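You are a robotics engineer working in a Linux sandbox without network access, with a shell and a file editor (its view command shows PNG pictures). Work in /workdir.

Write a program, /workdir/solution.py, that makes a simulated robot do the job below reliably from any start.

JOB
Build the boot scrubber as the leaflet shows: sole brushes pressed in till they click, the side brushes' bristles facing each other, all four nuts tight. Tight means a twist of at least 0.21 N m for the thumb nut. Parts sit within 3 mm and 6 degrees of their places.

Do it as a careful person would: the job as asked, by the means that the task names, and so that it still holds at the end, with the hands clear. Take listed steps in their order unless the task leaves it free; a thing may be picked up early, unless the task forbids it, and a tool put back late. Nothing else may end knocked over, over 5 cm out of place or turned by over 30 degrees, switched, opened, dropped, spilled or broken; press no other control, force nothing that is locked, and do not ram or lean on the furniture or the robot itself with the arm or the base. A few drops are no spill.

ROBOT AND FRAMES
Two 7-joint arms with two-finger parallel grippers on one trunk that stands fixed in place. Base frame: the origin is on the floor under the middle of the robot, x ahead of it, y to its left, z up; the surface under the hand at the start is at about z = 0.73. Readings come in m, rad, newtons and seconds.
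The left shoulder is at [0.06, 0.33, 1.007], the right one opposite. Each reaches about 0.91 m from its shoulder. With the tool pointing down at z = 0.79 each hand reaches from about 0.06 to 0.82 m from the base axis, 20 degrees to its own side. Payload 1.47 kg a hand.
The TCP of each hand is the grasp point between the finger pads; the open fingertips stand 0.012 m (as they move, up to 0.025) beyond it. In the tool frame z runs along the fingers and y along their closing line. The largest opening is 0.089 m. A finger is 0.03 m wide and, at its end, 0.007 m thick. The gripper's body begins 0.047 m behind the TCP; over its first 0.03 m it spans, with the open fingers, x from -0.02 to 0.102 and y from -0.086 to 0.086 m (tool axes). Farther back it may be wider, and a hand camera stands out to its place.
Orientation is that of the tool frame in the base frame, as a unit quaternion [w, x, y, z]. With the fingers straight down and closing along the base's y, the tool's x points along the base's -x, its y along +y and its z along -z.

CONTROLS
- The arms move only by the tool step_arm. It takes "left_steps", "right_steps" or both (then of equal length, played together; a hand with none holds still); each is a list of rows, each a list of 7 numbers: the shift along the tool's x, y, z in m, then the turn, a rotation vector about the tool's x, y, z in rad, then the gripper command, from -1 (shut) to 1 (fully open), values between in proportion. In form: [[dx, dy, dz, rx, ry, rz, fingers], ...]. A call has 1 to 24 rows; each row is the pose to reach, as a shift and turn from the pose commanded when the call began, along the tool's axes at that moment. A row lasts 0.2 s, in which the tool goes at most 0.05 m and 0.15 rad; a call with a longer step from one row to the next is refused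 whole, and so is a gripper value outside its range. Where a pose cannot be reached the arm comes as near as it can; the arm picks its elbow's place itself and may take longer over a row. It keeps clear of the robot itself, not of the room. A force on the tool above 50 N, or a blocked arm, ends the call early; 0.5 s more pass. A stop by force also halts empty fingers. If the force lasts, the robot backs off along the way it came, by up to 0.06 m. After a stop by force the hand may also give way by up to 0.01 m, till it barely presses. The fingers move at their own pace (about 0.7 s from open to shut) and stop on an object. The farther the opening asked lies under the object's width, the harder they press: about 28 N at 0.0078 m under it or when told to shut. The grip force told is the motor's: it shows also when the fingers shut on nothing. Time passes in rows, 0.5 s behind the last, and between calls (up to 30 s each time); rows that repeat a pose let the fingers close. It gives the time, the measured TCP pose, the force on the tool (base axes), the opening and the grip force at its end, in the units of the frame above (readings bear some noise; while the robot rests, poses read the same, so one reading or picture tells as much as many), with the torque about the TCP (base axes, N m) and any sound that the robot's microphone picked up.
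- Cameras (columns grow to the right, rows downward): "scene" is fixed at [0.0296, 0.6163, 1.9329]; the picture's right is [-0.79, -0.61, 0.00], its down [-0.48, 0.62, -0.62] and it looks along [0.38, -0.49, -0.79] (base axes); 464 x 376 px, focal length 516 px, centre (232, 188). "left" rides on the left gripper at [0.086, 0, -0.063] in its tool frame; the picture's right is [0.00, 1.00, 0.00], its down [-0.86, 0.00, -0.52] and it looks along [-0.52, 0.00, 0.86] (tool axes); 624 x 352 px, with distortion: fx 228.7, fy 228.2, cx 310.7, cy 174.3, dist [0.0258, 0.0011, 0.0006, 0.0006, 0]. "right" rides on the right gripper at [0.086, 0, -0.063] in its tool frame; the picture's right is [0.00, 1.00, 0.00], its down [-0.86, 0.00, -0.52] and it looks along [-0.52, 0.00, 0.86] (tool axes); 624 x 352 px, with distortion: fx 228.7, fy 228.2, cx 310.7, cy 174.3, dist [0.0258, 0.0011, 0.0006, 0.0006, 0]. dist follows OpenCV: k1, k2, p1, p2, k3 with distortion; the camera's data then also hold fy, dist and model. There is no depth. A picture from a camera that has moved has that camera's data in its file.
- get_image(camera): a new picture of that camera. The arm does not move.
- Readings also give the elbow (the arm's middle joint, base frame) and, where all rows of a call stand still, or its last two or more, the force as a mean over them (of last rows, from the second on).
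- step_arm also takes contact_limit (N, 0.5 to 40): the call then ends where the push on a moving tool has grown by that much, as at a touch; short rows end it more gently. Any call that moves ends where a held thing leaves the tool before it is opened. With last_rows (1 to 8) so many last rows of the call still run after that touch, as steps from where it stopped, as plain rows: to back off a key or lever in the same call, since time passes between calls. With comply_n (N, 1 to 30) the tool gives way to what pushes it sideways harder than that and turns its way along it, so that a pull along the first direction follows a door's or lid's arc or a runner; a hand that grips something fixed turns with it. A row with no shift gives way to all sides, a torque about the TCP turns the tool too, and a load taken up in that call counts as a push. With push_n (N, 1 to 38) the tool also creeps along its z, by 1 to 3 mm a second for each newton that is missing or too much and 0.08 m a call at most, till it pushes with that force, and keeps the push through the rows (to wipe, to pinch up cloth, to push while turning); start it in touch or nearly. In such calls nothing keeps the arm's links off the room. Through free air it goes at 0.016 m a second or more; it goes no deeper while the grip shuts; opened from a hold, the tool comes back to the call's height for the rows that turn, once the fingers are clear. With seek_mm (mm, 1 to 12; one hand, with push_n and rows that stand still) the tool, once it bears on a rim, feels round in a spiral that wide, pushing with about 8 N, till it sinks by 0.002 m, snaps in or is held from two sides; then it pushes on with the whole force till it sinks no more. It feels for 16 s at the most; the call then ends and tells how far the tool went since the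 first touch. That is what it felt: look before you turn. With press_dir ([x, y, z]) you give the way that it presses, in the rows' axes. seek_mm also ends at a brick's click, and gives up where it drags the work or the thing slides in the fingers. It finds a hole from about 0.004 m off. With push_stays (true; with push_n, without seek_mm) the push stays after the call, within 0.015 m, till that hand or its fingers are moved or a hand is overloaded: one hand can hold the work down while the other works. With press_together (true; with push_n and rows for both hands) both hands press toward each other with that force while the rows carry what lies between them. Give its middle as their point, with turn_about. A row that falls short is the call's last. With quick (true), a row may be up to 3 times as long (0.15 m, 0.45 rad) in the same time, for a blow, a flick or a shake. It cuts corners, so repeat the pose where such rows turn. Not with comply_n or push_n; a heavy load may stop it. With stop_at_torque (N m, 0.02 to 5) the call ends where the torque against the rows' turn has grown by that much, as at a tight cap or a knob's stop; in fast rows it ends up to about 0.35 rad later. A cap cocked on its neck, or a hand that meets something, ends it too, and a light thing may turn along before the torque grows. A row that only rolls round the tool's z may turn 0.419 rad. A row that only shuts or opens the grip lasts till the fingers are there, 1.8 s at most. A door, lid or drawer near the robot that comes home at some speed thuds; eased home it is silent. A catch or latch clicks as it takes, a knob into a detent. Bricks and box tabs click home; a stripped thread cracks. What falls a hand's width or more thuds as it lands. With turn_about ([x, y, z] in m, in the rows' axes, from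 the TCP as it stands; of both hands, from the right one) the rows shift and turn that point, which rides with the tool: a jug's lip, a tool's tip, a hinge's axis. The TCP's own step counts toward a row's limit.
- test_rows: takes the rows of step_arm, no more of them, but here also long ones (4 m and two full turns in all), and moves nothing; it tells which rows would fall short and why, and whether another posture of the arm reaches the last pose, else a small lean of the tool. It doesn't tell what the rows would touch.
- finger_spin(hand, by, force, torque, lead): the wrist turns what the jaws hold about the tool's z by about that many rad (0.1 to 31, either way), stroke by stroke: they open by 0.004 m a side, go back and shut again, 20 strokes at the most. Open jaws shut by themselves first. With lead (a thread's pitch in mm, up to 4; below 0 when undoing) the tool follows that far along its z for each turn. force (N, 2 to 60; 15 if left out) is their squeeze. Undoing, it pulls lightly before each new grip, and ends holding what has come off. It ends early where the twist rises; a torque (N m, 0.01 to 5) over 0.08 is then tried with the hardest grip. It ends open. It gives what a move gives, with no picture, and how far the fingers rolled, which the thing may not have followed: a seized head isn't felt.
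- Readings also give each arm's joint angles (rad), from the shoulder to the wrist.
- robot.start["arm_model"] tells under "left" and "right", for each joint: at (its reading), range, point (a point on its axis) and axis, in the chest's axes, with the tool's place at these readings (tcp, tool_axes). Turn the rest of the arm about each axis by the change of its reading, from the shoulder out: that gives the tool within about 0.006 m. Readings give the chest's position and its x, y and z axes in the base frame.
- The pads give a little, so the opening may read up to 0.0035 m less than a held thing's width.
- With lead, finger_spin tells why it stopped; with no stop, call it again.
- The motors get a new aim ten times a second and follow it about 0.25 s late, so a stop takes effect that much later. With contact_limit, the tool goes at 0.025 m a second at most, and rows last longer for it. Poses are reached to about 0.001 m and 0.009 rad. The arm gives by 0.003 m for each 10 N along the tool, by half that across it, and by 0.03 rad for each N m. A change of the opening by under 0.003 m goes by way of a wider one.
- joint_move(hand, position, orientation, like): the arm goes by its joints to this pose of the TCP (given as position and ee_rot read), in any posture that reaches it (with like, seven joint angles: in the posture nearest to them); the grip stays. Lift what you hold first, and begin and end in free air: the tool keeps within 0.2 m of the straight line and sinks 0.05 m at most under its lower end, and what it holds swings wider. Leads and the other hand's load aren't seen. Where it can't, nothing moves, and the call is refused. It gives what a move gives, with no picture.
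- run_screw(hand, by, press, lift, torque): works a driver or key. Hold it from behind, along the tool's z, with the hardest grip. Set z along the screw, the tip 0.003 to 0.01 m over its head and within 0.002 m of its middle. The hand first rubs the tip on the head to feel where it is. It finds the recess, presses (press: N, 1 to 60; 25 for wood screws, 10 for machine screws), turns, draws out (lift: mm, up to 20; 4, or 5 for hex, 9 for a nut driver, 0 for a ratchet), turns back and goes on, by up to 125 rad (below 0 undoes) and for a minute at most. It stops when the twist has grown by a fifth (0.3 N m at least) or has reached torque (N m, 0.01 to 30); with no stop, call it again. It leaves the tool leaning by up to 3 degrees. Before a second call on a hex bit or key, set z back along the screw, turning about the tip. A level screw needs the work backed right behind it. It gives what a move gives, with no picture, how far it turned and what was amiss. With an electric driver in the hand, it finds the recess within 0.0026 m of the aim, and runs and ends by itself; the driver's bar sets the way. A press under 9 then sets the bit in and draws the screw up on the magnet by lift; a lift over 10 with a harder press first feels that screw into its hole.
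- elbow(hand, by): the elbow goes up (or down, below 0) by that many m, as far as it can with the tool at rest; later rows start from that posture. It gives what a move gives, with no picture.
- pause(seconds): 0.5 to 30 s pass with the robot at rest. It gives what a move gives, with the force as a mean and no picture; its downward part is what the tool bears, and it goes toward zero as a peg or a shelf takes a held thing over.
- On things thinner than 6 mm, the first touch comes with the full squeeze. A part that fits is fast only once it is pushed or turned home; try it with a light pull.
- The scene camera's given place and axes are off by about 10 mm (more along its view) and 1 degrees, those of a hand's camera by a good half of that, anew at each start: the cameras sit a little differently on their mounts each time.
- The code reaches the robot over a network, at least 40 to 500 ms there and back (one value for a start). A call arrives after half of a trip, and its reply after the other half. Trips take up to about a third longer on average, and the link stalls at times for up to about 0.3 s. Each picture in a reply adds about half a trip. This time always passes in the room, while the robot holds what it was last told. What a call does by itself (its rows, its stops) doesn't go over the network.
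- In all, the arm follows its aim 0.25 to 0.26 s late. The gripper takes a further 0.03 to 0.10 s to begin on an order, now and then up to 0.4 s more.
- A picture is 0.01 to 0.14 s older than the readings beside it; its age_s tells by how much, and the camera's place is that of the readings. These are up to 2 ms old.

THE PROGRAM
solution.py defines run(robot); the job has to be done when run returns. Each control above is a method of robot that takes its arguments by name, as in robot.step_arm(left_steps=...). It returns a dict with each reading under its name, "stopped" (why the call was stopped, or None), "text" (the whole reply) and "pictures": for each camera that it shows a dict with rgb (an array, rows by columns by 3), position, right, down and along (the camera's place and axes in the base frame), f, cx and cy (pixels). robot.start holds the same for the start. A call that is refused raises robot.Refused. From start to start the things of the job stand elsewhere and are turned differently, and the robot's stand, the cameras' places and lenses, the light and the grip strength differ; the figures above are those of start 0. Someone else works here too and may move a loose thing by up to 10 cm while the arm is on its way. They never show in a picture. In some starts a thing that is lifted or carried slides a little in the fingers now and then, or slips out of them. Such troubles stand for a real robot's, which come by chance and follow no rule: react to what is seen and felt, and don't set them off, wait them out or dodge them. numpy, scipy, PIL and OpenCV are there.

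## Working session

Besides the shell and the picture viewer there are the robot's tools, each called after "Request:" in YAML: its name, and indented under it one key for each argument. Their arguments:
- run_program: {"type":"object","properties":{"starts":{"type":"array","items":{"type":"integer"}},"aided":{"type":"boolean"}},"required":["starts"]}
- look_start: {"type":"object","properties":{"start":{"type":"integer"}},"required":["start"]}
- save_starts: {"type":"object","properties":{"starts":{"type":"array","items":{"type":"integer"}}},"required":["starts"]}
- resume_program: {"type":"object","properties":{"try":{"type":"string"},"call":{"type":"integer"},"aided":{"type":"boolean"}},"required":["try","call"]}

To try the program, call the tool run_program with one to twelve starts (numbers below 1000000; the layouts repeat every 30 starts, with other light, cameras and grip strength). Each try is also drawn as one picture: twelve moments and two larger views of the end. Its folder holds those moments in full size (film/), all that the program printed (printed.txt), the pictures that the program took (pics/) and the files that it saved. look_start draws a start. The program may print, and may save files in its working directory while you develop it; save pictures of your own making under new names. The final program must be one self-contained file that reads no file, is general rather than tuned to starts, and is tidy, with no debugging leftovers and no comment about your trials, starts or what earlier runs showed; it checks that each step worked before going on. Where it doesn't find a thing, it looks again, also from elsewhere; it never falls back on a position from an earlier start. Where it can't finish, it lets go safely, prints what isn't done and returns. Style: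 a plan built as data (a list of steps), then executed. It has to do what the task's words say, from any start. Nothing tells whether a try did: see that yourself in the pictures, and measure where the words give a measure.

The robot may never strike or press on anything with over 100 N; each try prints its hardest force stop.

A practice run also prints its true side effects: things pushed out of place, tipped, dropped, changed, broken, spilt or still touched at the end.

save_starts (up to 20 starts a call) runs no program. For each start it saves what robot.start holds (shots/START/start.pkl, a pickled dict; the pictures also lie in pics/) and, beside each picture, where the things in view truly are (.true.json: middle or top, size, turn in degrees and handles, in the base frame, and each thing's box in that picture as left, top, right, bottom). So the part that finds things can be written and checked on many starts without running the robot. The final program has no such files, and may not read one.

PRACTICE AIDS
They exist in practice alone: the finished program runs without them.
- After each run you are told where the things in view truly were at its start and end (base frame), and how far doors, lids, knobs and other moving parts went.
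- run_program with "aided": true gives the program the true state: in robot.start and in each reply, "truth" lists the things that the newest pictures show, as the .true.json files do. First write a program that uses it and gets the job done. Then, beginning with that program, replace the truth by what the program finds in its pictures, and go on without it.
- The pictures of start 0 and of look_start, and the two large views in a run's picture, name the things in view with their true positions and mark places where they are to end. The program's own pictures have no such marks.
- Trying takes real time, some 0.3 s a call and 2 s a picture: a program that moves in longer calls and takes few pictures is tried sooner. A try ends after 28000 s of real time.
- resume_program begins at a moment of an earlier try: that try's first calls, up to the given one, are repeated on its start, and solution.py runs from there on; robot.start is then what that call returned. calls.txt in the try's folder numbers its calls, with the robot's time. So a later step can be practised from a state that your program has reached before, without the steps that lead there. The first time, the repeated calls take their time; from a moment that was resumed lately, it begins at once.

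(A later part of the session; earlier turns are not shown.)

Request:
run_program:
  starts: [12,13,14,15,16,17,18,19,20,21,22,23]
  aided: true

```text
start 12: the program crashed; ended at 1373 s after 378 calls; force stops 0; side effects: none; picture: runs/010_start12/film.png
truly, at the start (base frame, m): spacer sleeve middle [0.37, 0.121, 0.764], turned -78.0 degrees; spacer sleeve middle [0.561, 0.129, 0.764], turned -163.0 degrees; spacer sleeve middle [0.6, 0.126, 0.764], turned 13.0 degrees; spacer sleeve middle [0.336, 0.342, 0.752], turned -133.0 degrees; side brush middle [0.598, -0.335, 0.762], turned 0.0 degrees; mud bar middle [0.46, -0.355, 0.766], turned -90.0 degrees; side brush middle [0.728, -0.383, 0.759], turned -25.0 degrees; mud bar middle [0.53, -0.355, 0.766], turned -90.0 degrees; sole brush middle [0.48, 0.225, 0.762], turned -90.0 degrees; sole brush middle [0.565, 0.225, 0.762], turned -90.0 degrees; sole brush middle [0.65, 0.225, 0.762], turned -90.0 degrees; thumb nut middle [0.416, -0.465, 0.75], turned 10.0 degrees; thumb nut middle [0.461, -0.519, 0.738], turned 112.0 degrees; thumb nut middle [0.372, -0.13, 0.75], turned -124.0 degrees; thumb nut middle [0.393, -0.351, 0.75], turned 97.0 degrees; boot scrubber base middle [0.565, -0.055, 0.796], turned -90.0 degrees
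truly, at the end (base frame, m): spacer sleeve middle [0.63, 0.037, 0.774], turned -167.0 degrees; spacer sleeve middle [0.63, -0.147, 0.774], turned 143.0 degrees; spacer sleeve middle [0.5, -0.147, 0.774], turned 175.0 degrees; spacer sleeve middle [0.5, 0.037, 0.774], turned -127.0 degrees; side brush middle [0.565, 0.025, 0.817], turned -90.0 degrees; mud bar middle [0.445, -0.055, 0.776], turned -90.0 degrees; side brush middle [0.566, -0.135, 0.817], turned 90.0 degrees; mud bar middle [0.685, -0.055, 0.776], turned -90.0 degrees; sole brush middle [0.565, -0.055, 0.772], turned 90.0 degrees; sole brush middle [0.627, -0.055, 0.772], turned 90.0 degrees; sole brush middle [0.503, -0.055, 0.772], turned 90.0 degrees; thumb nut middle [0.5, -0.147, 0.845], turned -32.0 degrees; thumb nut middle [0.63, -0.147, 0.845], turned 103.0 degrees; thumb nut middle [0.63, 0.037, 0.845], turned 48.0 degrees; thumb nut middle [0.5, 0.037, 0.845], turned -62.0 degrees
The boot scrubber is built.
Traceback (most recent call last):
  File "solution.py", line 1678, in run
    finally: rec.save(); print('clock', rec.clock, 'wall', round(time.time() - rec.t0))
             ~~~~~~~~^^
  File "solution.py", line 1637, in save
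    def save(s): pickle.dump(s.log, open('rec.pkl', 'wb'))
                 ~~~~~~~~~~~^^^^^^^^^^^^^^^^^^^^^^^^^^^^^^
_pickle.PicklingError: Can't pickle <class '<run_path>.Kind'>: import of module '<run_path>' failed

start 13: the program crashed; ended at 1424 s after 500 calls; force stops 0; side effects: none; picture: runs/010_start13/film.png
truly, at the start (base frame, m): spacer sleeve middle [0.234, 0.265, 0.752], turned -91.0 degrees; spacer sleeve middle [0.381, 0.143, 0.764], turned -28.0 degrees; spacer sleeve middle [0.43, 0.184, 0.764], turned -9.0 degrees; spacer sleeve middle [0.238, 0.213, 0.752], turned -1.0 degrees; side brush middle [0.505, -0.293, 0.762], turned 3.0 degrees; mud bar middle [0.36, -0.305, 0.766], turned -90.0 degrees; side brush middle [0.584, -0.285, 0.762], turned 0.0 degrees; mud bar middle [0.43, -0.305, 0.766], turned -90.0 degrees; sole brush middle [0.38, 0.275, 0.762], turned -90.0 degrees; sole brush middle [0.465, 0.275, 0.762], turned -90.0 degrees; sole brush middle [0.544, 0.192, 0.762], turned -84.0 degrees; thumb nut middle [0.269, -0.213, 0.75], turned 58.0 degrees; thumb nut middle [0.366, -0.161, 0.75], turned 149.0 degrees; thumb nut middle [0.254, -0.053, 0.75], turned -87.0 degrees; thumb nut middle [0.395, -0.272, 0.75], turned 114.0 degrees; boot scrubber base middle [0.465, -0.005, 0.796], turned -90.0 degrees
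truly, at the end (base frame, m): spacer sleeve middle [0.53, 0.087, 0.774], turned -149.0 degrees; spacer sleeve middle [0.4, -0.098, 0.774], turned 91.0 degrees; spacer sleeve middle [0.399, 0.087, 0.774], turned 10.0 degrees; spacer sleeve middle [0.53, -0.098, 0.774], turned 143.0 degrees; side brush middle [0.465, -0.085, 0.817], turned 90.0 degrees; mud bar middle [0.585, -0.005, 0.776], turned -90.0 degrees; side brush middle [0.465, 0.075, 0.817], turned -90.0 degrees; mud bar middle [0.345, -0.005, 0.776], turned -90.0 degrees; sole brush middle [0.527, -0.005, 0.772], turned 90.0 degrees; sole brush middle [0.403, -0.005, 0.772], turned 90.0 degrees; sole brush middle [0.465, -0.005, 0.772], turned 90.0 degrees; thumb nut middle [0.53, -0.097, 0.845], turned -6.0 degrees; thumb nut middle [0.4, -0.097, 0.849], turned 172.0 degrees; boot scrubber base middle [0.465, -0.005, 0.796], turned -90.0 degrees; blue work board middle [0.43, -0.005, 0.743], turned -90.0 degrees; boot scrubber leaflet middle [0.769, 0.035, 0.863], turned -84.0 degrees
Setback with the sole brush in the far pocket: the part slipped from the left hand.
Setback with the left side brush on its studs: the side brush does not go in.
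Setback with the left side brush on its studs: the part slipped from the right hand.
(step):
       ~~~~~~^^^^^^
  File "solution.py", line 1557, in advance
    self.tighten(step, move.arm)
    ~~~~~~~~~~~~^^^^^^^^^^^^^^^^
  File "solution.py", line 1662, in g
    try: r = f(self, *a, **k)
             ~^^^^^^^^^^^^^^^
  File "solution.py", line 1536, in tighten
    height = self.on_seat(step, [self.look(arm)])
                                 ~~~~~~~~~^^^^^
  File "solution.py", line 1275, in look
    return self.view(arm, self.robot.get_image(camera=arm.name))
                          ~~~~~~~~~~~~~~~~~~~~^^^^^^^^^^^^^^^^^
  File "solution.py", line 1641, in f
    if s.clock > CAP: raise RuntimeError('cap')
                      ^^^^^^^^^^^^^^^^^^^^^^^^^
RuntimeError: cap

Traceback (most recent call last):
  File "solution.py", line 1678, in run
    finally: rec.save(); print('clock', rec.clock, 'wall', round(time.time() - rec.t0))
             ~~~~~~~~^^
  File "solution.py", line 1637, in save
    def save(s): pickle.dump(s.log, open('rec.pkl', 'wb'))
                 ~~~~~~~~~~~^^^^^^^^^^^^^^^^^^^^^^^^^^^^^^
_pickle.PicklingError: Can't pickle <class '<run_path>.Kind'>: import of module '<run_path>' failed

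start 14: the program crashed; ended at 1468 s after 405 calls; force stops 0; side effects: none; picture: runs/010_start14/film.png
truly, at the start (base frame, m): spacer sleeve middle [0.486, 0.162, 0.764], turned 64.0 degrees; spacer sleeve middle [0.268, 0.053, 0.764], turned 138.0 degrees; spacer sleeve middle [0.264, 0.193, 0.764], turned -136.0 degrees; spacer sleeve middle [0.232, 0.337, 0.752], turned 129.0 degrees; side brush middle [0.496, -0.317, 0.762], turned -171.0 degrees; mud bar middle [0.36, -0.355, 0.766], turned -90.0 degrees; side brush middle [0.625, -0.39, 0.76], turned 24.0 degrees; mud bar middle [0.43, -0.355, 0.766], turned -90.0 degrees; sole brush middle [0.395, 0.179, 0.762], turned -178.0 degrees; sole brush middle [0.488, 0.113, 0.762], turned 0.0 degrees; sole brush middle [0.55, 0.225, 0.762], turned -90.0 degrees; thumb nut middle [0.263, -0.033, 0.75], turned 123.0 degrees; thumb nut middle [0.401, -0.246, 0.75], turned 147.0 degrees; thumb nut middle [0.283, -0.175, 0.75], turned 91.0 degrees; thumb nut middle [0.461, -0.464, 0.75], turned 38.0 degrees; boot scrubber base middle [0.465, -0.055, 0.796], turned -90.0 degrees
truly, at the end (base frame, m): spacer sleeve middle [0.4, 0.037, 0.774], turned 107.0 degrees; side brush middle [0.465, 0.025, 0.817], turned -90.0 degrees; mud bar middle [0.345, -0.055, 0.776], turned -90.0 degrees; side brush middle [0.464, -0.135, 0.817], turned 90.0 degrees; mud bar middle [0.585, -0.054, 0.776], turned -90.0 degrees; sole brush middle [0.403, -0.055, 0.772], turned -90.0 degrees; sole brush middle [0.465, -0.055, 0.772], turned -90.0 degrees; sole brush middle [0.527, -0.055, 0.772], turned 90.0 degrees; thumb nut middle [0.53, -0.147, 0.845], turned -160.0 degrees; thumb nut middle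 [0.4, 0.037, 0.845], turned -37.0 degrees; thumb nut middle [0.53, 0.037, 0.845], turned -91.0 degrees; thumb nut middle [0.4, -0.147, 0.846], turned -22.0 degrees; boot scrubber base middle [0.465, -0.055, 0.796], turned -90.0 degrees; blue work board middle [0.43, -0.055, 0.743], turned -90.0 degrees; boot scrubber leaflet middle [0.756, -0.006, 0.863], turned -97.0 degrees
Setback with the sleeve on the near right stud: the sleeve does not go in.
(step):
       ~~~~~~^^^^^^
  File "solution.py", line 1557, in advance
    self.tighten(step, move.arm)
    ~~~~~~~~~~~~^^^^^^^^^^^^^^^^
  File "solution.py", line 1662, in g
    try: r = f(self, *a, **k)
             ~^^^^^^^^^^^^^^^
  File "solution.py", line 1536, in tighten
    height = self.on_seat(step, [self.look(arm)])
                                 ~~~~~~~~~^^^^^
  File "solution.py", line 1275, in look
    return self.view(arm, self.robot.get_image(camera=arm.name))
                          ~~~~~~~~~~~~~~~~~~~~^^^^^^^^^^^^^^^^^
  File "solution.py", line 1641, in f
    if s.clock > CAP: raise RuntimeError('cap')
                      ^^^^^^^^^^^^^^^^^^^^^^^^^
RuntimeError: cap

Traceback (most recent call last):
  File "solution.py", line 1678, in run
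    finally: rec.save(); print('clock', rec.clock, 'wall', round(time.time() - rec.t0))
             ~~~~~~~~^^
  File "solution.py", line 1637, in save
    def save(s): pickle.dump(s.log, open('rec.pkl', 'wb'))
                 ~~~~~~~~~~~^^^^^^^^^^^^^^^^^^^^^^^^^^^^^^
_pickle.PicklingError: Can't pickle <class '<run_path>.Kind'>: import of module '<run_path>' failed

start 15: the program crashed; ended at 1293 s after 520 calls; force stops 0; side effects: none; picture: runs/010_start15/film.png
truly, at the start (base frame, m): spacer sleeve middle [0.471, 0.135, 0.764], turned -29.0 degrees; spacer sleeve middle [0.284, 0.188, 0.752], turned 30.0 degrees; spacer sleeve middle [0.378, 0.193, 0.764], turned -160.0 degrees; spacer sleeve middle [0.304, 0.017, 0.764], turned -138.0 degrees; side brush middle [0.548, -0.335, 0.762], turned 0.0 degrees; mud bar middle [0.41, -0.355, 0.766], turned -90.0 degrees; side brush middle [0.699, -0.398, 0.758], turned 123.0 degrees; mud bar middle [0.48, -0.355, 0.766], turned -90.0 degrees; sole brush middle [0.43, 0.225, 0.762], turned -90.0 degrees; sole brush middle [0.531, 0.143, 0.762], turned 103.0 degrees; sole brush middle [0.6, 0.225, 0.762], turned -90.0 degrees; thumb nut middle [0.647, -0.217, 0.75], turned 80.0 degrees; thumb nut middle [0.316, -0.537, 0.738], turned -36.0 degrees; thumb nut middle [0.301, -0.056, 0.75], turned -11.0 degrees; thumb nut middle [0.326, -0.151, 0.75], turned -101.0 degrees; boot scrubber base middle [0.515, -0.055, 0.796], turned -90.0 degrees
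truly, at the end (base frame, m): side brush middle [0.515, 0.025, 0.817], turned -90.0 degrees; mud bar middle [0.634, -0.054, 0.776], turned -90.0 degrees; side brush middle [0.515, -0.134, 0.817], turned 90.0 degrees; mud bar middle [0.395, -0.056, 0.776], turned -90.0 degrees; sole brush middle [0.515, -0.055, 0.772], turned 90.0 degrees; sole brush middle [0.453, -0.055, 0.772], turned -90.0 degrees; sole brush middle [0.577, -0.055, 0.772], turned 90.0 degrees; thumb nut middle [0.45, 0.037, 0.845], turned -136.0 degrees; thumb nut middle [0.318, -0.538, 0.738], turned -67.0 degrees; thumb nut middle [0.301, -0.056, 0.75], turned -11.0 degrees; thumb nut middle [0.58, 0.037, 0.845], turned 71.0 degrees
Setback with the right side brush on its studs: the part slipped from the right hand.
Setback with the right side brush on its studs: the part slipped from the right hand.
Setback with the thumb nut tight on the far right stud: the part slipped from the right hand.
Setback with the thumb nut tight on the far right stud: the right arm has no free way.
Setback with the thumb nut tight on the far right stud: the right arm has no free way.
Setback with the thumb nut tight on the far right stud: the right arm has no free way.
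Setback with the thumb nut tight on the far right stud: the right arm has no free way.
Stopped: the thumb nut tight on the far right stud failed again and again.
Not done: thumb nut tight on the far right stud; thumb nut tight on the near right stud.
Traceback (most recent call last):
  File "solution.py", line 1678, in run
    finally: rec.save(); print('clock', rec.clock, 'wall', round(time.time() - rec.t0))
             ~~~~~~~~^^
  File "solution.py", line 1637, in save
    def save(s): pickle.dump(s.log, open('rec.pkl', 'wb'))
                 ~~~~~~~~~~~^^^^^^^^^^^^^^^^^^^^^^^^^^^^^^
_pickle.PicklingError: Can't pickle <class '<run_path>.Kind'>: import of module '<run_path>' failed

start 16: the program crashed; ended at 1447 s after 486 calls; force stops 0; side effects: none; picture: runs/010_start16/film.png
truly, at the start (base frame, m): spacer sleeve middle [0.623, 0.219, 0.764], turned 10.0 degrees; spacer sleeve middle [0.335, 0.423, 0.752], turned -92.0 degrees; spacer sleeve middle [0.382, 0.296, 0.764], turned -172.0 degrees; spacer sleeve middle [0.387, 0.234, 0.764], turned -64.0 degrees; side brush middle [0.598, -0.235, 0.762], turned 0.0 degrees; mud bar middle [0.46, -0.255, 0.766], turned -90.0 degrees; side brush middle [0.753, -0.304, 0.758], turned 73.0 degrees; mud bar middle [0.53, -0.255, 0.766], turned -90.0 degrees; sole brush middle [0.496, 0.241, 0.762], turned 111.0 degrees; sole brush middle [0.565, 0.325, 0.762], turned -90.0 degrees; sole brush middle [0.65, 0.325, 0.762], turned -90.0 degrees; thumb nut middle [0.698, -0.145, 0.75], turned 0.0 degrees; thumb nut middle [0.402, -0.425, 0.738], turned 97.0 degrees; thumb nut middle [0.338, -0.102, 0.74], turned -16.0 degrees; thumb nut middle [0.35, -0.419, 0.738], turned 41.0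 degrees; boot scrubber base middle [0.565, 0.045, 0.796], turned -90.0 degrees
truly, at the end (base frame, m): spacer sleeve middle [0.63, 0.137, 0.774], turned -141.0 degrees; side brush middle [0.565, 0.125, 0.817], turned -90.0 degrees; mud bar middle [0.445, 0.045, 0.776], turned -90.0 degrees; mud bar middle [0.412, 0.018, 0.75], turned -90.0 degrees; sole brush middle [0.565, 0.045, 0.772], turned -90.0 degrees; sole brush middle [0.627, 0.045, 0.772], turned 90.0 degrees; sole brush middle [0.503, 0.045, 0.773], turned 90.0 degrees; thumb nut middle [0.594, 0.102, 0.845], turned 124.0 degrees; thumb nut middle [0.63, 0.137, 0.845], turned 154.0 degrees; thumb nut middle [0.338, -0.102, 0.74], turned -17.0 degrees; thumb nut middle [0.5, 0.137, 0.846], turned -144.0 degrees; boot scrubber base middle [0.565, 0.045, 0.796], turned -90.0 degrees; blue work board middle [0.53, 0.045, 0.743], turned -90.0 degrees; boot scrubber leaflet middle [0.861, -0.022, 0.863], turned -90.0 degrees
Setback with the mud bar in the far slot: the mud bar does not go in.
Setback with the thumb nut tight on the far left stud: the thumb nut is not on its stud.
Setback with the thumb nut tight on the near left stud: the right arm has no free way.
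(step):
       ~~~~~~^^^^^^
  File "solution.py", line 1557, in advance
    self.tighten(step, move.arm)
    ~~~~~~~~~~~~^^^^^^^^^^^^^^^^
  File "solution.py", line 1662, in g
    try: r = f(self, *a, **k)
             ~^^^^^^^^^^^^^^^
  File "solution.py", line 1536, in tighten
    height = self.on_seat(step, [self.look(arm)])
                                 ~~~~~~~~~^^^^^
  File "solution.py", line 1275, in look
    return self.view(arm, self.robot.get_image(camera=arm.name))
                          ~~~~~~~~~~~~~~~~~~~~^^^^^^^^^^^^^^^^^
  File "solution.py", line 1641, in f
    if s.clock > CAP: raise RuntimeError('cap')
                      ^^^^^^^^^^^^^^^^^^^^^^^^^
RuntimeError: cap

Traceback (most recent call last):
  File "solution.py", line 1678, in run
    finally: rec.save(); print('clock', rec.clock, 'wall', round(time.time() - rec.t0))
             ~~~~~~~~^^
  File "solution.py", line 1637, in save
    def save(s): pickle.dump(s.log, open('rec.pkl', 'wb'))
                 ~~~~~~~~~~~^^^^^^^^^^^^^^^^^^^^^^^^^^^^^^
_pickle.PicklingError: Can't pickle <class '<run_path>.Kind'>: import of module '<run_path>' failed

start 17: the program crashed; ended at 1397 s after 465 calls; force stops 0; side effects: none; picture: runs/010_start17/film.png
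truly, at the start (base frame, m): spacer sleeve middle [0.287, 0.16, 0.752], turned -43.0 degrees; spacer sleeve middle [0.352, 0.114, 0.764], turned -10.0 degrees; spacer sleeve middle [0.386, 0.233, 0.764], turned -80.0 degrees; spacer sleeve middle [0.468, 0.168, 0.764], turned 43.0 degrees; side brush middle [0.539, -0.328, 0.762], turned -8.0 degrees; mud bar middle [0.41, -0.305, 0.766], turned -90.0 degrees; side brush middle [0.699, -0.3, 0.758], turned 66.0 degrees; mud bar middle [0.48, -0.305, 0.766], turned -90.0 degrees; sole brush middle [0.43, 0.275, 0.762], turned -90.0 degrees; sole brush middle [0.581, 0.233, 0.762], turned -2.0 degrees; sole brush middle [0.568, 0.168, 0.762], turned 7.0 degrees; thumb nut middle [0.406, -0.413, 0.75], turned 171.0 degrees; thumb nut middle [0.289, -0.252, 0.741], turned 168.0 degrees; thumb nut middle [0.291, -0.181, 0.744], turned -86.0 degrees; thumb nut middle [0.409, -0.473, 0.738], turned 99.0 degrees; boot scrubber base middle [0.515, -0.005, 0.796], turned -90.0 degrees
truly, at the end (base frame, m): spacer sleeve middle [0.451, 0.087, 0.774], turned -82.0 degrees; spacer sleeve middle [0.581, -0.097, 0.774], turned 143.0 degrees; spacer sleeve middle [0.58, 0.088, 0.774], turned -141.0 degrees; spacer sleeve middle [0.45, -0.097, 0.774], turned 171.0 degrees; side brush middle [0.516, 0.075, 0.817], turned -90.0 degrees; mud bar middle [0.635, -0.004, 0.776], turned -90.0 degrees; side brush middle [0.515, -0.085, 0.817], turned 90.0 degrees; mud bar middle [0.395, -0.005, 0.776], turned -90.0 degrees; sole brush middle [0.577, -0.005, 0.772], turned 90.0 degrees; sole brush middle [0.515, -0.005, 0.772], turned -90.0 degrees; sole brush middle [0.453, -0.005, 0.772], turned -90.0 degrees; thumb nut middle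 [0.45, 0.087, 0.845], turned -19.0 degrees; thumb nut middle [0.58, -0.097, 0.845], turned -165.0 degrees; thumb nut middle [0.291, -0.181, 0.743], turned -81.0 degrees; thumb nut middle [0.58, 0.087, 0.845], turned -147.0 degrees
Setback with the thumb nut tight on the near right stud: joint_move was refused: it found no way there; nothing moved.
Setback with the thumb nut tight on the near right stud: joint_move was refused: it found no way there; nothing moved.
Setback with the thumb nut tight on the near right stud: joint_move was refused: it found no way there; nothing moved.
Setback with the thumb nut tight on the near right stud: joint_move was refused: it found no way there; nothing moved.
Setback with the thumb nut tight on the near right stud: joint_move was refused: it found no way there; nothing moved.
Stopped: the thumb nut tight on the near right stud failed again and again.
Not done: thumb nut tight on the near right stud.
Traceback (most recent call last):
  File "solution.py", line 1678, in run
    finally: rec.save(); print('clock', rec.clock, 'wall', round(time.time() - rec.t0))
             ~~~~~~~~^^
  File "solution.py", line 1637, in save
    def save(s): pickle.dump(s.log, open('rec.pkl', 'wb'))
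                 ~~~~~~~~~~~^^^^^^^^^^^^^^^^^^^^^^^^^^^^^^
_pickle.PicklingError: Can't pickle <class '<run_path>.Kind'>: import of module '<run_path>' failed

start 18: the program crashed; ended at 889 s after 441 calls; force stops 0; side effects: none; picture: runs/010_start18/film.png
truly, at the start (base frame, m): spacer sleeve middle [0.282, 0.22, 0.752], turned 106.0 degrees; spacer sleeve middle [0.405, 0.051, 0.764], turned -103.0 degrees; spacer sleeve middle [0.313, 0.067, 0.764], turned -161.0 degrees; spacer sleeve middle [0.51, 0.046, 0.764], turned 52.0 degrees; side brush middle [0.548, -0.385, 0.762], turned 0.0 degrees; mud bar middle [0.41, -0.405, 0.766], turned -90.0 degrees; side brush middle [0.634, -0.385, 0.762], turned 0.0 degrees; mud bar middle [0.48, -0.405, 0.766], turned -90.0 degrees; sole brush middle [0.43, 0.175, 0.762], turned -90.0 degrees; sole brush middle [0.515, 0.175, 0.762], turned -90.0 degrees; sole brush middle [0.6, 0.175, 0.762], turned -90.0 degrees; thumb nut middle [0.337, -0.278, 0.75], turned -2.0 degrees; thumb nut middle [0.289, -0.381, 0.74], turned 9.0 degrees; thumb nut middle [0.386, -0.584, 0.738], turned -56.0 degrees; thumb nut middle [0.33, -0.204, 0.75], turned -44.0 degrees; boot scrubber base middle [0.515, -0.105, 0.796], turned -90.0 degrees
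truly, at the end (base frame, m): spacer sleeve middle [0.58, -0.197, 0.774], turned -11.0 degrees; side brush middle [0.548, -0.385, 0.762], turned 0.0 degrees; mud bar middle [0.395, -0.105, 0.776], turned -90.0 degrees; side brush middle [0.634, -0.385, 0.762], turned 0.0 degrees; mud bar middle [0.635, -0.104, 0.776], turned -90.0 degrees; sole brush middle [0.515, -0.105, 0.772], turned 90.0 degrees; sole brush middle [0.453, -0.105, 0.772], turned 90.0 degrees; sole brush middle [0.577, -0.105, 0.772], turned 90.0 degrees; thumb nut middle [0.339, 0.017, 0.75], turned -176.0 degrees; thumb nut middle [0.34, -0.075, 0.75], turned -68.0 degrees
Setback with the sleeve on the near left stud: the sleeve does not go in.
Setback with the sleeve on the near right stud: the sleeve does not go in.
Setback with the left side brush on its studs: the right arm has no free way.
Setback with the left side brush on its studs: the right arm has no free way.
Setback with the left side brush on its studs: the right arm has no free way.
Stopped: the left side brush on its studs failed again and again.
Not done: left side brush on its studs; right side brush on its studs; thumb nut tight on the far left stud; thumb nut tight on the near left stud; thumb nut tight on the far right stud; thumb nut tight on the near right stud.
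Traceback (most recent call last):
  File "solution.py", line 1678, in run
    finally: rec.save(); print('clock', rec.clock, 'wall', round(time.time() - rec.t0))
             ~~~~~~~~^^
  File "solution.py", line 1637, in save
    def save(s): pickle.dump(s.log, open('rec.pkl', 'wb'))
                 ~~~~~~~~~~~^^^^^^^^^^^^^^^^^^^^^^^^^^^^^^
_pickle.PicklingError: Can't pickle <class '<run_path>.Kind'>: import of module '<run_path>' failed

start 19: the program crashed; ended at 919 s after 401 calls; force stops 0; side effects: none; picture: runs/010_start19/film.png
truly, at the start (base frame, m): spacer sleeve middle [0.284, 0.276, 0.752], turned -127.0 degrees; spacer sleeve middle [0.29, 0.236, 0.752], turned -85.0 degrees; spacer sleeve middle [0.398, 0.081, 0.764], turned -75.0 degrees; spacer sleeve middle [0.547, 0.049, 0.764], turned -133.0 degrees; side brush middle [0.548, -0.385, 0.762], turned 0.0 degrees; mud bar middle [0.41, -0.405, 0.766], turned -90.0 degrees; side brush middle [0.634, -0.385, 0.762], turned 0.0 degrees; mud bar middle [0.48, -0.405, 0.766], turned -90.0 degrees; sole brush middle [0.43, 0.175, 0.762], turned -90.0 degrees; sole brush middle [0.515, 0.175, 0.762], turned -90.0 degrees; sole brush middle [0.6, 0.175, 0.762], turned -90.0 degrees; thumb nut middle [0.372, -0.575, 0.738], turned -85.0 degrees; thumb nut middle [0.34, -0.414, 0.75], turned -7.0 degrees; thumb nut middle [0.305, -0.188, 0.75], turned 147.0 degrees; thumb nut middle [0.476, -0.302, 0.75], turned -26.0 degrees; boot scrubber base middle [0.515, -0.105, 0.796], turned -90.0 degrees
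truly, at the end (base frame, m): spacer sleeve middle [0.581, -0.012, 0.774], turned 173.0 degrees; spacer sleeve middle [0.581, -0.197, 0.774], turned 97.0 degrees; spacer sleeve middle [0.449, -0.013, 0.774], turned -84.0 degrees; spacer sleeve middle [0.45, -0.197, 0.774], turned 18.0 degrees; side brush middle [0.548, -0.385, 0.762], turned 0.0 degrees; mud bar middle [0.395, -0.105, 0.776], turned -90.0 degrees; side brush middle [0.634, -0.385, 0.762], turned 0.0 degrees; mud bar middle [0.636, -0.104, 0.776], turned -90.0 degrees; sole brush middle [0.515, -0.105, 0.772], turned 90.0 degrees; sole brush middle [0.453, -0.105, 0.772], turned 90.0 degrees; sole brush middle [0.577, -0.105, 0.772], turned 90.0 degrees; thumb nut middle [0.444, 0.075, 0.75], turned 125.0 degrees; thumb nut middle [0.339, 0.016, 0.75], turned -97.0 degrees; thumb nut middle [0.515, 0.044, 0.75], turned 23.0 degrees; thumb nut middle [0.476, -0.302, 0.75], turned -26.0 degrees
Setback with the sleeve on the near right stud: the sleeve does not go in.
Setback with the left side brush on its studs: the fingers did not close on the thumb nut.
Stopped: the left side brush on its studs failed again and again.
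Not done: left side brush on its studs; right side brush on its studs; thumb nut tight on the far left stud; thumb nut tight on the near left stud; thumb nut tight on the far right stud; thumb nut tight on the near right stud.
Traceback (most recent call last):
  File "solution.py", line 1678, in run
    finally: rec.save(); print('clock', rec.clock, 'wall', round(time.time() - rec.t0))
             ~~~~~~~~^^
  File "solution.py", line 1637, in save
    def save(s): pickle.dump(s.log, open('rec.pkl', 'wb'))
                 ~~~~~~~~~~~^^^^^^^^^^^^^^^^^^^^^^^^^^^^^^
_pickle.PicklingError: Can't pickle <class '<run_path>.Kind'>: import of module '<run_path>' failed

start 20: the program crashed; ended at 1309 s after 404 calls; force stops 0; side effects: none; picture: runs/010_start20/film.png
truly, at the start (base frame, m): spacer sleeve middle [0.396, 0.085, 0.764], turned 1.0 degrees; spacer sleeve middle [0.592, 0.214, 0.764], turned 81.0 degrees; spacer sleeve middle [0.357, 0.197, 0.764], turned 101.0 degrees; spacer sleeve middle [0.33, 0.24, 0.752], turned -151.0 degrees; side brush middle [0.598, -0.235, 0.762], turned 0.0 degrees; mud bar middle [0.46, -0.255, 0.766], turned -90.0 degrees; side brush middle [0.749, -0.297, 0.758], turned -69.0 degrees; mud bar middle [0.53, -0.255, 0.766], turned -90.0 degrees; sole brush middle [0.48, 0.325, 0.762], turned -90.0 degrees; sole brush middle [0.565, 0.325, 0.762], turned -90.0 degrees; sole brush middle [0.65, 0.325, 0.762], turned -90.0 degrees; thumb nut middle [0.396, -0.096, 0.75], turned 32.0 degrees; thumb nut middle [0.412, -0.178, 0.75], turned -123.0 degrees; thumb nut middle [0.388, -0.426, 0.738], turned -133.0 degrees; thumb nut middle [0.367, -0.254, 0.75], turned 5.0 degrees; blue work board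 middle [0.53, 0.045, 0.743], turned -90.0 degrees
truly, at the end (base frame, m): side brush middle [0.564, 0.125, 0.817], turned -90.0 degrees; mud bar middle [0.445, 0.044, 0.776], turned -90.0 degrees; side brush middle [0.565, -0.035, 0.817], turned 90.0 degrees; mud bar middle [0.685, 0.045, 0.776], turned 90.0 degrees; sole brush middle [0.565, 0.045, 0.772], turned 90.0 degrees; sole brush middle [0.627, 0.045, 0.772], turned 90.0 degrees; sole brush middle [0.503, 0.045, 0.772], turned 90.0 degrees; thumb nut middle [0.63, -0.047, 0.845], turned 55.0 degrees; thumb nut middle [0.63, 0.137, 0.845], turned 81.0 degrees; thumb nut middle [0.5, -0.047, 0.845], turned 144.0 degrees; thumb nut middle [0.5, 0.137, 0.845], turned -171.0 degrees
The boot scrubber is built.
Traceback (most recent call last):
  File "solution.py", line 1678, in run
    finally: rec.save(); print('clock', rec.clock, 'wall', round(time.time() - rec.t0))
             ~~~~~~~~^^
  File "solution.py", line 1637, in save
    def save(s): pickle.dump(s.log, open('rec.pkl', 'wb'))
                 ~~~~~~~~~~~^^^^^^^^^^^^^^^^^^^^^^^^^^^^^^
_pickle.PicklingError: Can't pickle <class '<run_path>.Kind'>: import of module '<run_path>' failed

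start 21: the program crashed; ended at 1405 s after 484 calls; force stops 0; side effects: none; picture: runs/010_start21/film.png
truly, at the start (base frame, m): spacer sleeve middle [0.276, -0.076, 0.764], turned 156.0 degrees; spacer sleeve middle [0.274, 0.019, 0.764], turned 69.0 degrees; spacer sleeve middle [0.378, 0.184, 0.764], turned -20.0 degrees; spacer sleeve middle [0.263, 0.073, 0.764], turned 148.0 degrees; side brush middle [0.518, -0.263, 0.762], turned -172.0 degrees; mud bar middle [0.36, -0.305, 0.766], turned -90.0 degrees; side brush middle [0.665, -0.336, 0.757], turned 121.0 degrees; mud bar middle [0.43, -0.305, 0.766], turned -90.0 degrees; sole brush middle [0.38, 0.275, 0.762], turned -90.0 degrees; sole brush middle [0.465, 0.275, 0.762], turned -90.0 degrees; sole brush middle [0.535, 0.202, 0.762], turned 97.0 degrees; thumb nut middle [0.322, -0.378, 0.75], turned 34.0 degrees; thumb nut middle [0.396, -0.284, 0.75], turned -75.0 degrees; thumb nut middle [0.251, -0.48, 0.738], turned 9.0 degrees; thumb nut middle [0.415, -0.175, 0.75], turned -155.0 degrees; boot scrubber base middle [0.465, -0.005, 0.796], turned -90.0 degrees
truly, at the end (base frame, m): spacer sleeve middle [0.4, -0.097, 0.774], turned -174.0 degrees; spacer sleeve middle [0.529, -0.097, 0.774], turned -93.0 degrees; side brush middle [0.464, 0.075, 0.817], turned -90.0 degrees; mud bar middle [0.584, -0.005, 0.776], turned -90.0 degrees; side brush middle [0.465, -0.085, 0.817], turned 90.0 degrees; mud bar middle [0.344, -0.005, 0.776], turned -90.0 degrees; sole brush middle [0.465, -0.005, 0.772], turned 90.0 degrees; sole brush middle [0.403, -0.005, 0.772], turned 90.0 degrees; sole brush middle [0.527, -0.005, 0.772], turned -90.0 degrees; thumb nut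 middle [0.53, -0.097, 0.845], turned -69.0 degrees; thumb nut middle [0.4, 0.087, 0.845], turned 105.0 degrees; thumb nut middle [0.251, -0.48, 0.738], turned 9.0 degrees; thumb nut middle [0.53, 0.087, 0.845], turned -7.0 degrees
Setback with the sleeve on the near left stud: the sleeve does not go in.
Setback with the sleeve on the far right stud: the part slipped from the left hand.
Setback with the left side brush on its studs: the part slipped from the right hand.
Setback with the thumb nut tight on the near right stud: the right arm has no free way.
^^^^^^^^^^^^^^^^^^^^^^^^^^^^^^^^^^^^^^^^^^^^^^^^^^^^^^^^^^^^^^^^
                             arm.side * (facing * np.pi / 2 + swivel), 0.3) for x, y, facing in TOUR])
                             ^^^^^^^^^^^^^^^^^^^^^^^^^^^^^^^^^^^^^^^^^^^^^^^^^^^^^^^^^^^^^^^^^^^^^^^^^
  File "solution.py", line 1348, in looks
    views.append(self.look(arm))
                 ~~~~~~~~~^^^^^
  File "solution.py", line 1275, in look
    return self.view(arm, self.robot.get_image(camera=arm.name))
                          ~~~~~~~~~~~~~~~~~~~~^^^^^^^^^^^^^^^^^
  File "solution.py", line 1641, in f
    if s.clock > CAP: raise RuntimeError('cap')
                      ^^^^^^^^^^^^^^^^^^^^^^^^^
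RuntimeError: cap

Traceback (most recent call last):
  File "solution.py", line 1678, in run
    finally: rec.save(); print('clock', rec.clock, 'wall', round(time.time() - rec.t0))
             ~~~~~~~~^^
  File "solution.py", line 1637, in save
    def save(s): pickle.dump(s.log, open('rec.pkl', 'wb'))
                 ~~~~~~~~~~~^^^^^^^^^^^^^^^^^^^^^^^^^^^^^^
_pickle.PicklingError: Can't pickle <class '<run_path>.Kind'>: import of module '<run_path>' failed

start 22: the program crashed; ended at 683 s after 334 calls; force stops 0; side effects: none; picture: runs/010_start22/film.png
truly, at the start (base frame, m): spacer sleeve middle [0.647, 0.32, 0.764], turned 131.0 degrees; spacer sleeve middle [0.452, 0.241, 0.764], turned -140.0 degrees; spacer sleeve middle [0.282, 0.407, 0.752], turned -24.0 degrees; spacer sleeve middle [0.288, 0.292, 0.752], turned 163.0 degrees; side brush middle [0.548, -0.185, 0.762], turned 0.0 degrees; mud bar middle [0.41, -0.205, 0.766], turned -90.0 degrees; side brush middle [0.677, -0.247, 0.76], turned 43.0 degrees; mud bar middle [0.48, -0.205, 0.766], turned -90.0 degrees; sole brush middle [0.43, 0.375, 0.762], turned -90.0 degrees; sole brush middle [0.33, 0.159, 0.762], turned -87.0 degrees; sole brush middle [0.536, 0.291, 0.762], turned -72.0 degrees; thumb nut middle [0.409, -0.074, 0.75], turned 35.0 degrees; thumb nut middle [0.409, -0.362, 0.738], turned -28.0 degrees; thumb nut middle [0.301, -0.178, 0.75], turned -77.0 degrees; thumb nut middle [0.372, -0.251, 0.75], turned -143.0 degrees; boot scrubber base middle [0.515, 0.095, 0.796], turned -90.0 degrees
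truly, at the end (base frame, m): spacer sleeve middle [0.58, 0.188, 0.774], turned 129.0 degrees; spacer sleeve middle [0.45, 0.003, 0.774], turned -20.0 degrees; spacer sleeve middle [0.58, 0.003, 0.774], turned 127.0 degrees; spacer sleeve middle [0.449, 0.187, 0.774], turned 133.0 degrees; side brush middle [0.548, -0.185, 0.762], turned 0.0 degrees; mud bar middle [0.396, 0.095, 0.776], turned -90.0 degrees; side brush middle [0.677, -0.247, 0.76], turned 43.0 degrees; mud bar middle [0.635, 0.095, 0.776], turned -90.0 degrees; sole brush middle [0.577, 0.095, 0.772], turned 90.0 degrees; sole brush middle [0.515, 0.095, 0.772], turned 90.0 degrees; sole brush middle [0.453, 0.095, 0.772], turned 90.0 degrees; thumb nut middle [0.338, -0.025, 0.75], turned 8.0 degrees; thumb nut middle [0.339, 0.065, 0.75], turned -116.0 degrees; thumb nut middle [0.301, -0.178, 0.75], turned -77.0 degrees; thumb nut middle [0.384, 0.245, 0.75], turned 157.0 degrees
Setback with the left side brush on its studs: the right arm has no free way.
Setback with the left side brush on its studs: the right arm has no free way.
Stopped: the left side brush on its studs failed again and again.
Not done: left side brush on its studs; right side brush on its studs; thumb nut tight on the far left stud; thumb nut tight on the near left stud; thumb nut tight on the far right stud; thumb nut tight on the near right stud.
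Traceback (most recent call last):
  File "solution.py", line 1678, in run
    finally: rec.save(); print('clock', rec.clock, 'wall', round(time.time() - rec.t0))
             ~~~~~~~~^^
  File "solution.py", line 1637, in save
    def save(s): pickle.dump(s.log, open('rec.pkl', 'wb'))
                 ~~~~~~~~~~~^^^^^^^^^^^^^^^^^^^^^^^^^^^^^^
_pickle.PicklingError: Can't pickle <class '<run_path>.Kind'>: import of module '<run_path>' failed

start 23: the program crashed; ended at 1404 s after 528 calls; force stops 0; side effects: none; picture: runs/010_start23/film.png
truly, at the start (base frame, m): spacer sleeve middle [0.457, 0.179, 0.764], turned -89.0 degrees; spacer sleeve middle [0.283, -0.089, 0.752], turned 17.0 degrees; spacer sleeve middle [0.353, 0.215, 0.764], turned 119.0 degrees; spacer sleeve middle [0.48, 0.142, 0.764], turned -69.0 degrees; side brush middle [0.535, -0.284, 0.762], turned -177.0 degrees; mud bar middle [0.41, -0.305, 0.766], turned -90.0 degrees; side brush middle [0.673, -0.32, 0.76], turned -41.0 degrees; mud bar middle [0.48, -0.305, 0.766], turned -90.0 degrees; sole brush middle [0.43, 0.275, 0.762], turned -90.0 degrees; sole brush middle [0.515, 0.275, 0.762], turned -90.0 degrees; sole brush middle [0.686, 0.244, 0.758], turned -4.0 degrees; thumb nut middle [0.289, 0.098, 0.741], turned -82.0 degrees; thumb nut middle [0.289, -0.387, 0.74], turned -24.0 degrees; thumb nut middle [0.377, -0.202, 0.75], turned -116.0 degrees; thumb nut middle [0.328, -0.275, 0.75], turned -115.0 degrees; boot scrubber base middle [0.515, -0.005, 0.796], turned -90.0 degrees
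truly, at the end (base frame, m): spacer sleeve middle [0.58, -0.097, 0.774], turned 99.0 degrees; spacer sleeve middle [0.45, 0.087, 0.774], turned -83.0 degrees; spacer sleeve middle [0.58, 0.087, 0.774], turned 51.0 degrees; spacer sleeve middle [0.45, -0.097, 0.774], turned 115.0 degrees; side brush middle [0.514, 0.074, 0.817], turned -90.0 degrees; mud bar middle [0.395, -0.006, 0.776], turned -90.0 degrees; side brush middle [0.515, -0.084, 0.817], turned 90.0 degrees; mud bar middle [0.635, -0.005, 0.776], turned -90.0 degrees; sole brush middle [0.453, -0.005, 0.773], turned 90.0 degrees; sole brush middle [0.577, -0.005, 0.772], turned 90.0 degrees; sole brush middle [0.515, -0.005, 0.772], turned -90.0 degrees; thumb nut middle [0.58, -0.097, 0.852], turned 53.0 degrees; thumb nut middle [0.339, 0.117, 0.75], turned 128.0 degrees; thumb nut middle [0.45, 0.087, 0.845], turned 53.0 degrees; thumb nut middle [0.58, 0.087, 0.845], turned 24.0 degrees; boot scrubber base middle [0.515, -0.005, 0.796], turned -90.0 degrees
Setback with the sole brush in the near pocket: the part slipped from the left hand.
Setback with the sole brush in the near pocket: the sole brush is not seen in its place.
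Setback with the sole brush in the middle pocket: no loose sole brush is in sight.
Setback with the sole brush in the middle pocket: no loose sole brush is in sight.
Setback with the thumb nut tight on the far right stud: the thumb nut is not on its stud.
Setback with the thumb nut tight on the far right stud: the thumb nut does not go in.
^^^^^^^^^^^^^^^^^^^^^^^^^^^^^^^^^^^^^^^^^^^^^^^^^^^^^^^^^^^^^^^^
                             arm.side * (facing * np.pi / 2 + swivel), 0.3) for x, y, facing in TOUR])
                             ^^^^^^^^^^^^^^^^^^^^^^^^^^^^^^^^^^^^^^^^^^^^^^^^^^^^^^^^^^^^^^^^^^^^^^^^^
  File "solution.py", line 1348, in looks
    views.append(self.look(arm))
                 ~~~~~~~~~^^^^^
  File "solution.py", line 1275, in look
    return self.view(arm, self.robot.get_image(camera=arm.name))
                          ~~~~~~~~~~~~~~~~~~~~^^^^^^^^^^^^^^^^^
  File "solution.py", line 1641, in f
    if s.clock > CAP: raise RuntimeError('cap')
                      ^^^^^^^^^^^^^^^^^^^^^^^^^
RuntimeError: cap

Traceback (most recent call last):
  File "solution.py", line 1678, in run
    finally: rec.save(); print('clock', rec.clock, 'wall', round(time.time() - rec.t0))
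             ~~~~~~~~^^
  File "solution.py", line 1637, in save
    def save(s): pickle.dump(s.log, open('rec.pkl', 'wb'))
                 ~~~~~~~~~~~^^^^^^^^^^^^^^^^^^^^^^^^^^^^^^
_pickle.PicklingError: Can't pickle <class '<run_path>.Kind'>: import of module '<run_path>' failed
```

```bash
cd /workdir; ls -la runs/010_start13 | head -20; ls runs/010_start13/pics | wc -l; ls runs/010_start13/pics | sed -n '60,70p'; sed -n '60,75p' runs/010_start13/calls.txt | cut -c1-260; du -sh runs; df -h /workdir | tail -1
```

```text
total 12344
drwxr-xr-x  4 agent agent     4096 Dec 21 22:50 .
drwxr-xr-x 38 agent agent     4096 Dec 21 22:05 ..
-rw-r--r--  1 agent agent    10698 Jan  1  1970 calls.txt
drwxr-xr-x  2 agent agent     4096 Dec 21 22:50 film
-rw-r--r--  1 agent agent  1394622 Jan  1  1970 film.png
drwxr-xr-x  2 agent agent    12288 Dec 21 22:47 pics
-rw-r--r--  1 agent agent     1611 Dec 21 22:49 printed.txt
-rw-r--r--  1 agent agent 11120572 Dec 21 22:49 rec.pkl
-rw-r--r--  1 agent agent    78504 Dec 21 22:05 solution.py
196
080_right.png
082_right.json
082_right.png
084_right.json
084_right.png
089_left.json
089_left.png
099_left.json
099_left.png
107_left.json
107_left.png
60 132.1 s joint_move
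61 132.2 s get_image
62 134.6 s joint_move
63 134.7 s get_image
64 139.4 s joint_move
65 139.5 s get_image
66 142.1 s joint_move
67 142.2 s get_image
68 144.2 s joint_move
69 144.3 s get_image
70 159.1 s joint_move
71 164.0 s joint_move
72 165.6 s step_arm
73 165.7 s get_image
74 167.8 s step_arm
75 170.2 s step_arm
1.1G	runs
/dev/vda        252G  2.5G   79G   4% /
```

```bash
cd /workdir; cat runs/010_start18/pics/$(ls runs/010_start18/pics | grep json | sed -n 40p) | head -c 900; echo; ls runs/010_start18/pics | grep -v -e png | tr '\n' ' ' | head -c 1500; echo; cat t_plan.py truth.py mont.py
```

```text
{"position": [0.2592, 0.26, 0.9374], "right": [0.865, 0.5017, 0.001], "down": [0.4796, -0.8275, 0.2918], "along": [0.1473, -0.252, -0.9564], "f": 228.7, "cx": 310.7, "cy": 174.3, "fy": 228.2, "dist": [0.0258, 0.0011, 0.0006, 0.0006, 0], "model": "radial", "age_s": 0.048}
000_left.json 000_right.json 000_scene.json 003_left.json 006_left.json 008_left.json 011_left.json 013_left.json 015_left.json 018_left.json 020_left.json 022_left.json 026_right.json 028_right.json 031_right.json 033_right.json 035_right.json 038_right.json 040_right.json 043_right.json 045_right.json 051_left.json 061_left.json 069_left.json 073_left.json 083_left.json 091_left.json 095_left.json 104_left.json 114_left.json 118_right.json 127_right.json 135_right.json 139_right.json 148_right.json 156_right.json 161_left.json 170_left.json 179_left.json 182_left.json 191_left.json 214_left.json 216_left.json 219_left.json 221_left.json 223_left.json 227_right.json 229_right.json 232_right.json 234_right.json 236_right.json 240_left.json 249_left.json 257_left.json 261_right.json 270_right.json 283_right.json 286_right.json 295_right.json 318_left.json 320_left.json 322_left.json 324_left.json 327_left.json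 331_right.json 333_right.json 335_right.json 337_right.json 339_right.json 344_left.json 352_left.json 360_left.json 365_left.json 367_left.json 369_left.json 371_left.json 373_left.json 376_right.json 378_right.json 380_right.json 383_right.json 385_right.json 388_left.json 390_left.json 392_left.json 394_left.json 396_left.json 399_right.json 402_right.json 404_right.json 406_right.json 408_right.json 411_left.json 413_left.json 415_left.json 417_left.json 419_left.json 423_right.json 425_right.json 427_right.json 429_right.json 431_right.json 434_right.json 449_left.j
from off import *
from truth import truth,base,start
import sys
def parts_of(s):
    out=[]
    for k in KINDS:
        for t in truth(s):
            if t['name']==NAME[k.name]:
                R=turn(Z*np.radians(t['yaw']-(90 if k is SIDE or (k is BAR and t['size'][1]>.1) else 0)))
                if k.is_round: R=np.eye(3)
                if t['tilt'] and k is NUT: R=turn(-np.radians(t['tilt'])*Y)
                out.append(Part(k,pose(t['centre'],R)@pose(-k.middle)))
    return out
LF={0:(.194,.04,-.06),1:(.202,.024,-.12),2:(.21,0,-.06),3:(.202,.04,-.12),4:(.186,-.04,-.06),5:(.218,.04,-.03),6:(.218,.04,-.12),7:(.202,.016,.15),8:(.21,.016,.15),9:(.218,.016,.18),10:(.218,0,.18),11:(.202,.024,-.09)}
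if __name__=='__main__':
  for s in map(int,sys.argv[1:]):
    class R: start=start(s)
    arms=[Arm(R,n) for n in ('left','right')]; S=pose(base(s)); loose=parts_of(s); fitted=Solids(); out=[]; t=time.time()
    for step in PLAN:
        for _ in range(4):
            P=Planner(arms,S,(FITTINGS+STUD_SOLIDS+WALLS+LEAFLET.at(leaflet_frame(*LF.get(s,(.2,0.02,0))))+fitted).at(S),loose)
            try: m=P.choose(step); src=m.part
            except Setback as e: out.append('FAIL('+step.text+')'); break
            loose.remove(src); out.append('%s%s%.1f'%(step.kind.name[:2] if _==0 else '>',m.arm.name[0].upper(),m.cost))
            if m.is_final: fitted=fitted+step.kind.solids.at(step.seat); break
            loose.append(m.place)
    print(s,len(parts_of(s)),base(s)[:2],' '.join(out).replace(' >','>'),'%.0fs'%(time.time()-t),flush=True)
import json, pickle, numpy as np
def truth(s):
    out=[]
    for c in ('scene','right','left'):
        for t in json.load(open(f'shots/{s}/pics/000_{c}.true.json'))['things']:
            if not any(o['name']==t['name'] and o['centre']==t['centre'] for o in out): out.append(t)
    return sorted(out,key=lambda t:t['name'])
def start(s): return pickle.load(open(f'shots/{s}/start.pkl','rb'))
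if __name__=='__main__':
  for s in range(30):
    d=start(s)
    print('==',s,d['left_position'],d['right_position'],d['chest position'],len(truth(s)))
    last=None
    for t in truth(s):
        if t['name']!=last: print('\n  ' if last else '  ',t['name'][:6],end=' ',sep=''); last=t['name']
        c=t['centre']
        print(f"({c[0]*1000:.0f},{c[1]*1000:.0f},{c[2]*1000:.0f}",end='')
        if t['name'] not in('thumb nut','spacer sleeve'): print(f" y{t['yaw']:.0f}",end='')
        print(f" T{t['tilt']})" if t['tilt'] else ')',end='')
    print()
def base(s):
    T=truth(s); b=[t for t in T if t['name'].startswith('boot')]
    if b: return np.array([*b[0]['centre'][:2],0])
    c=min([t['centre'] for t in T if t['name']=='mud bar']); return np.array([c[0]+.105,c[1]+.3,0])
import sys, cv2, numpy as np
def mont(files, out, cols=2, scale=1.0):
    ims=[cv2.imread(f) if isinstance(f,str) else f for f in files]
    ims=[cv2.resize(i,None,fx=scale,fy=scale,interpolation=cv2.INTER_CUBIC) for i in ims]
    h=max(i.shape[0] for i in ims); w=max(i.shape[1] for i in ims)
    rows=(len(ims)+cols-1)//cols
    M=np.zeros((rows*h,cols*w,3),np.uint8)
    for k,i in enumerate(ims):
        M[(k//cols)*h:(k//cols)*h+i.shape[0],(k%cols)*w:(k%cols)*w+i.shape[1]]=i
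    cv2.imwrite(out,M)
if __name__=='__main__':
    mont(sys.argv[4:],sys.argv[1],int(sys.argv[2]),float(sys.argv[3]))
```

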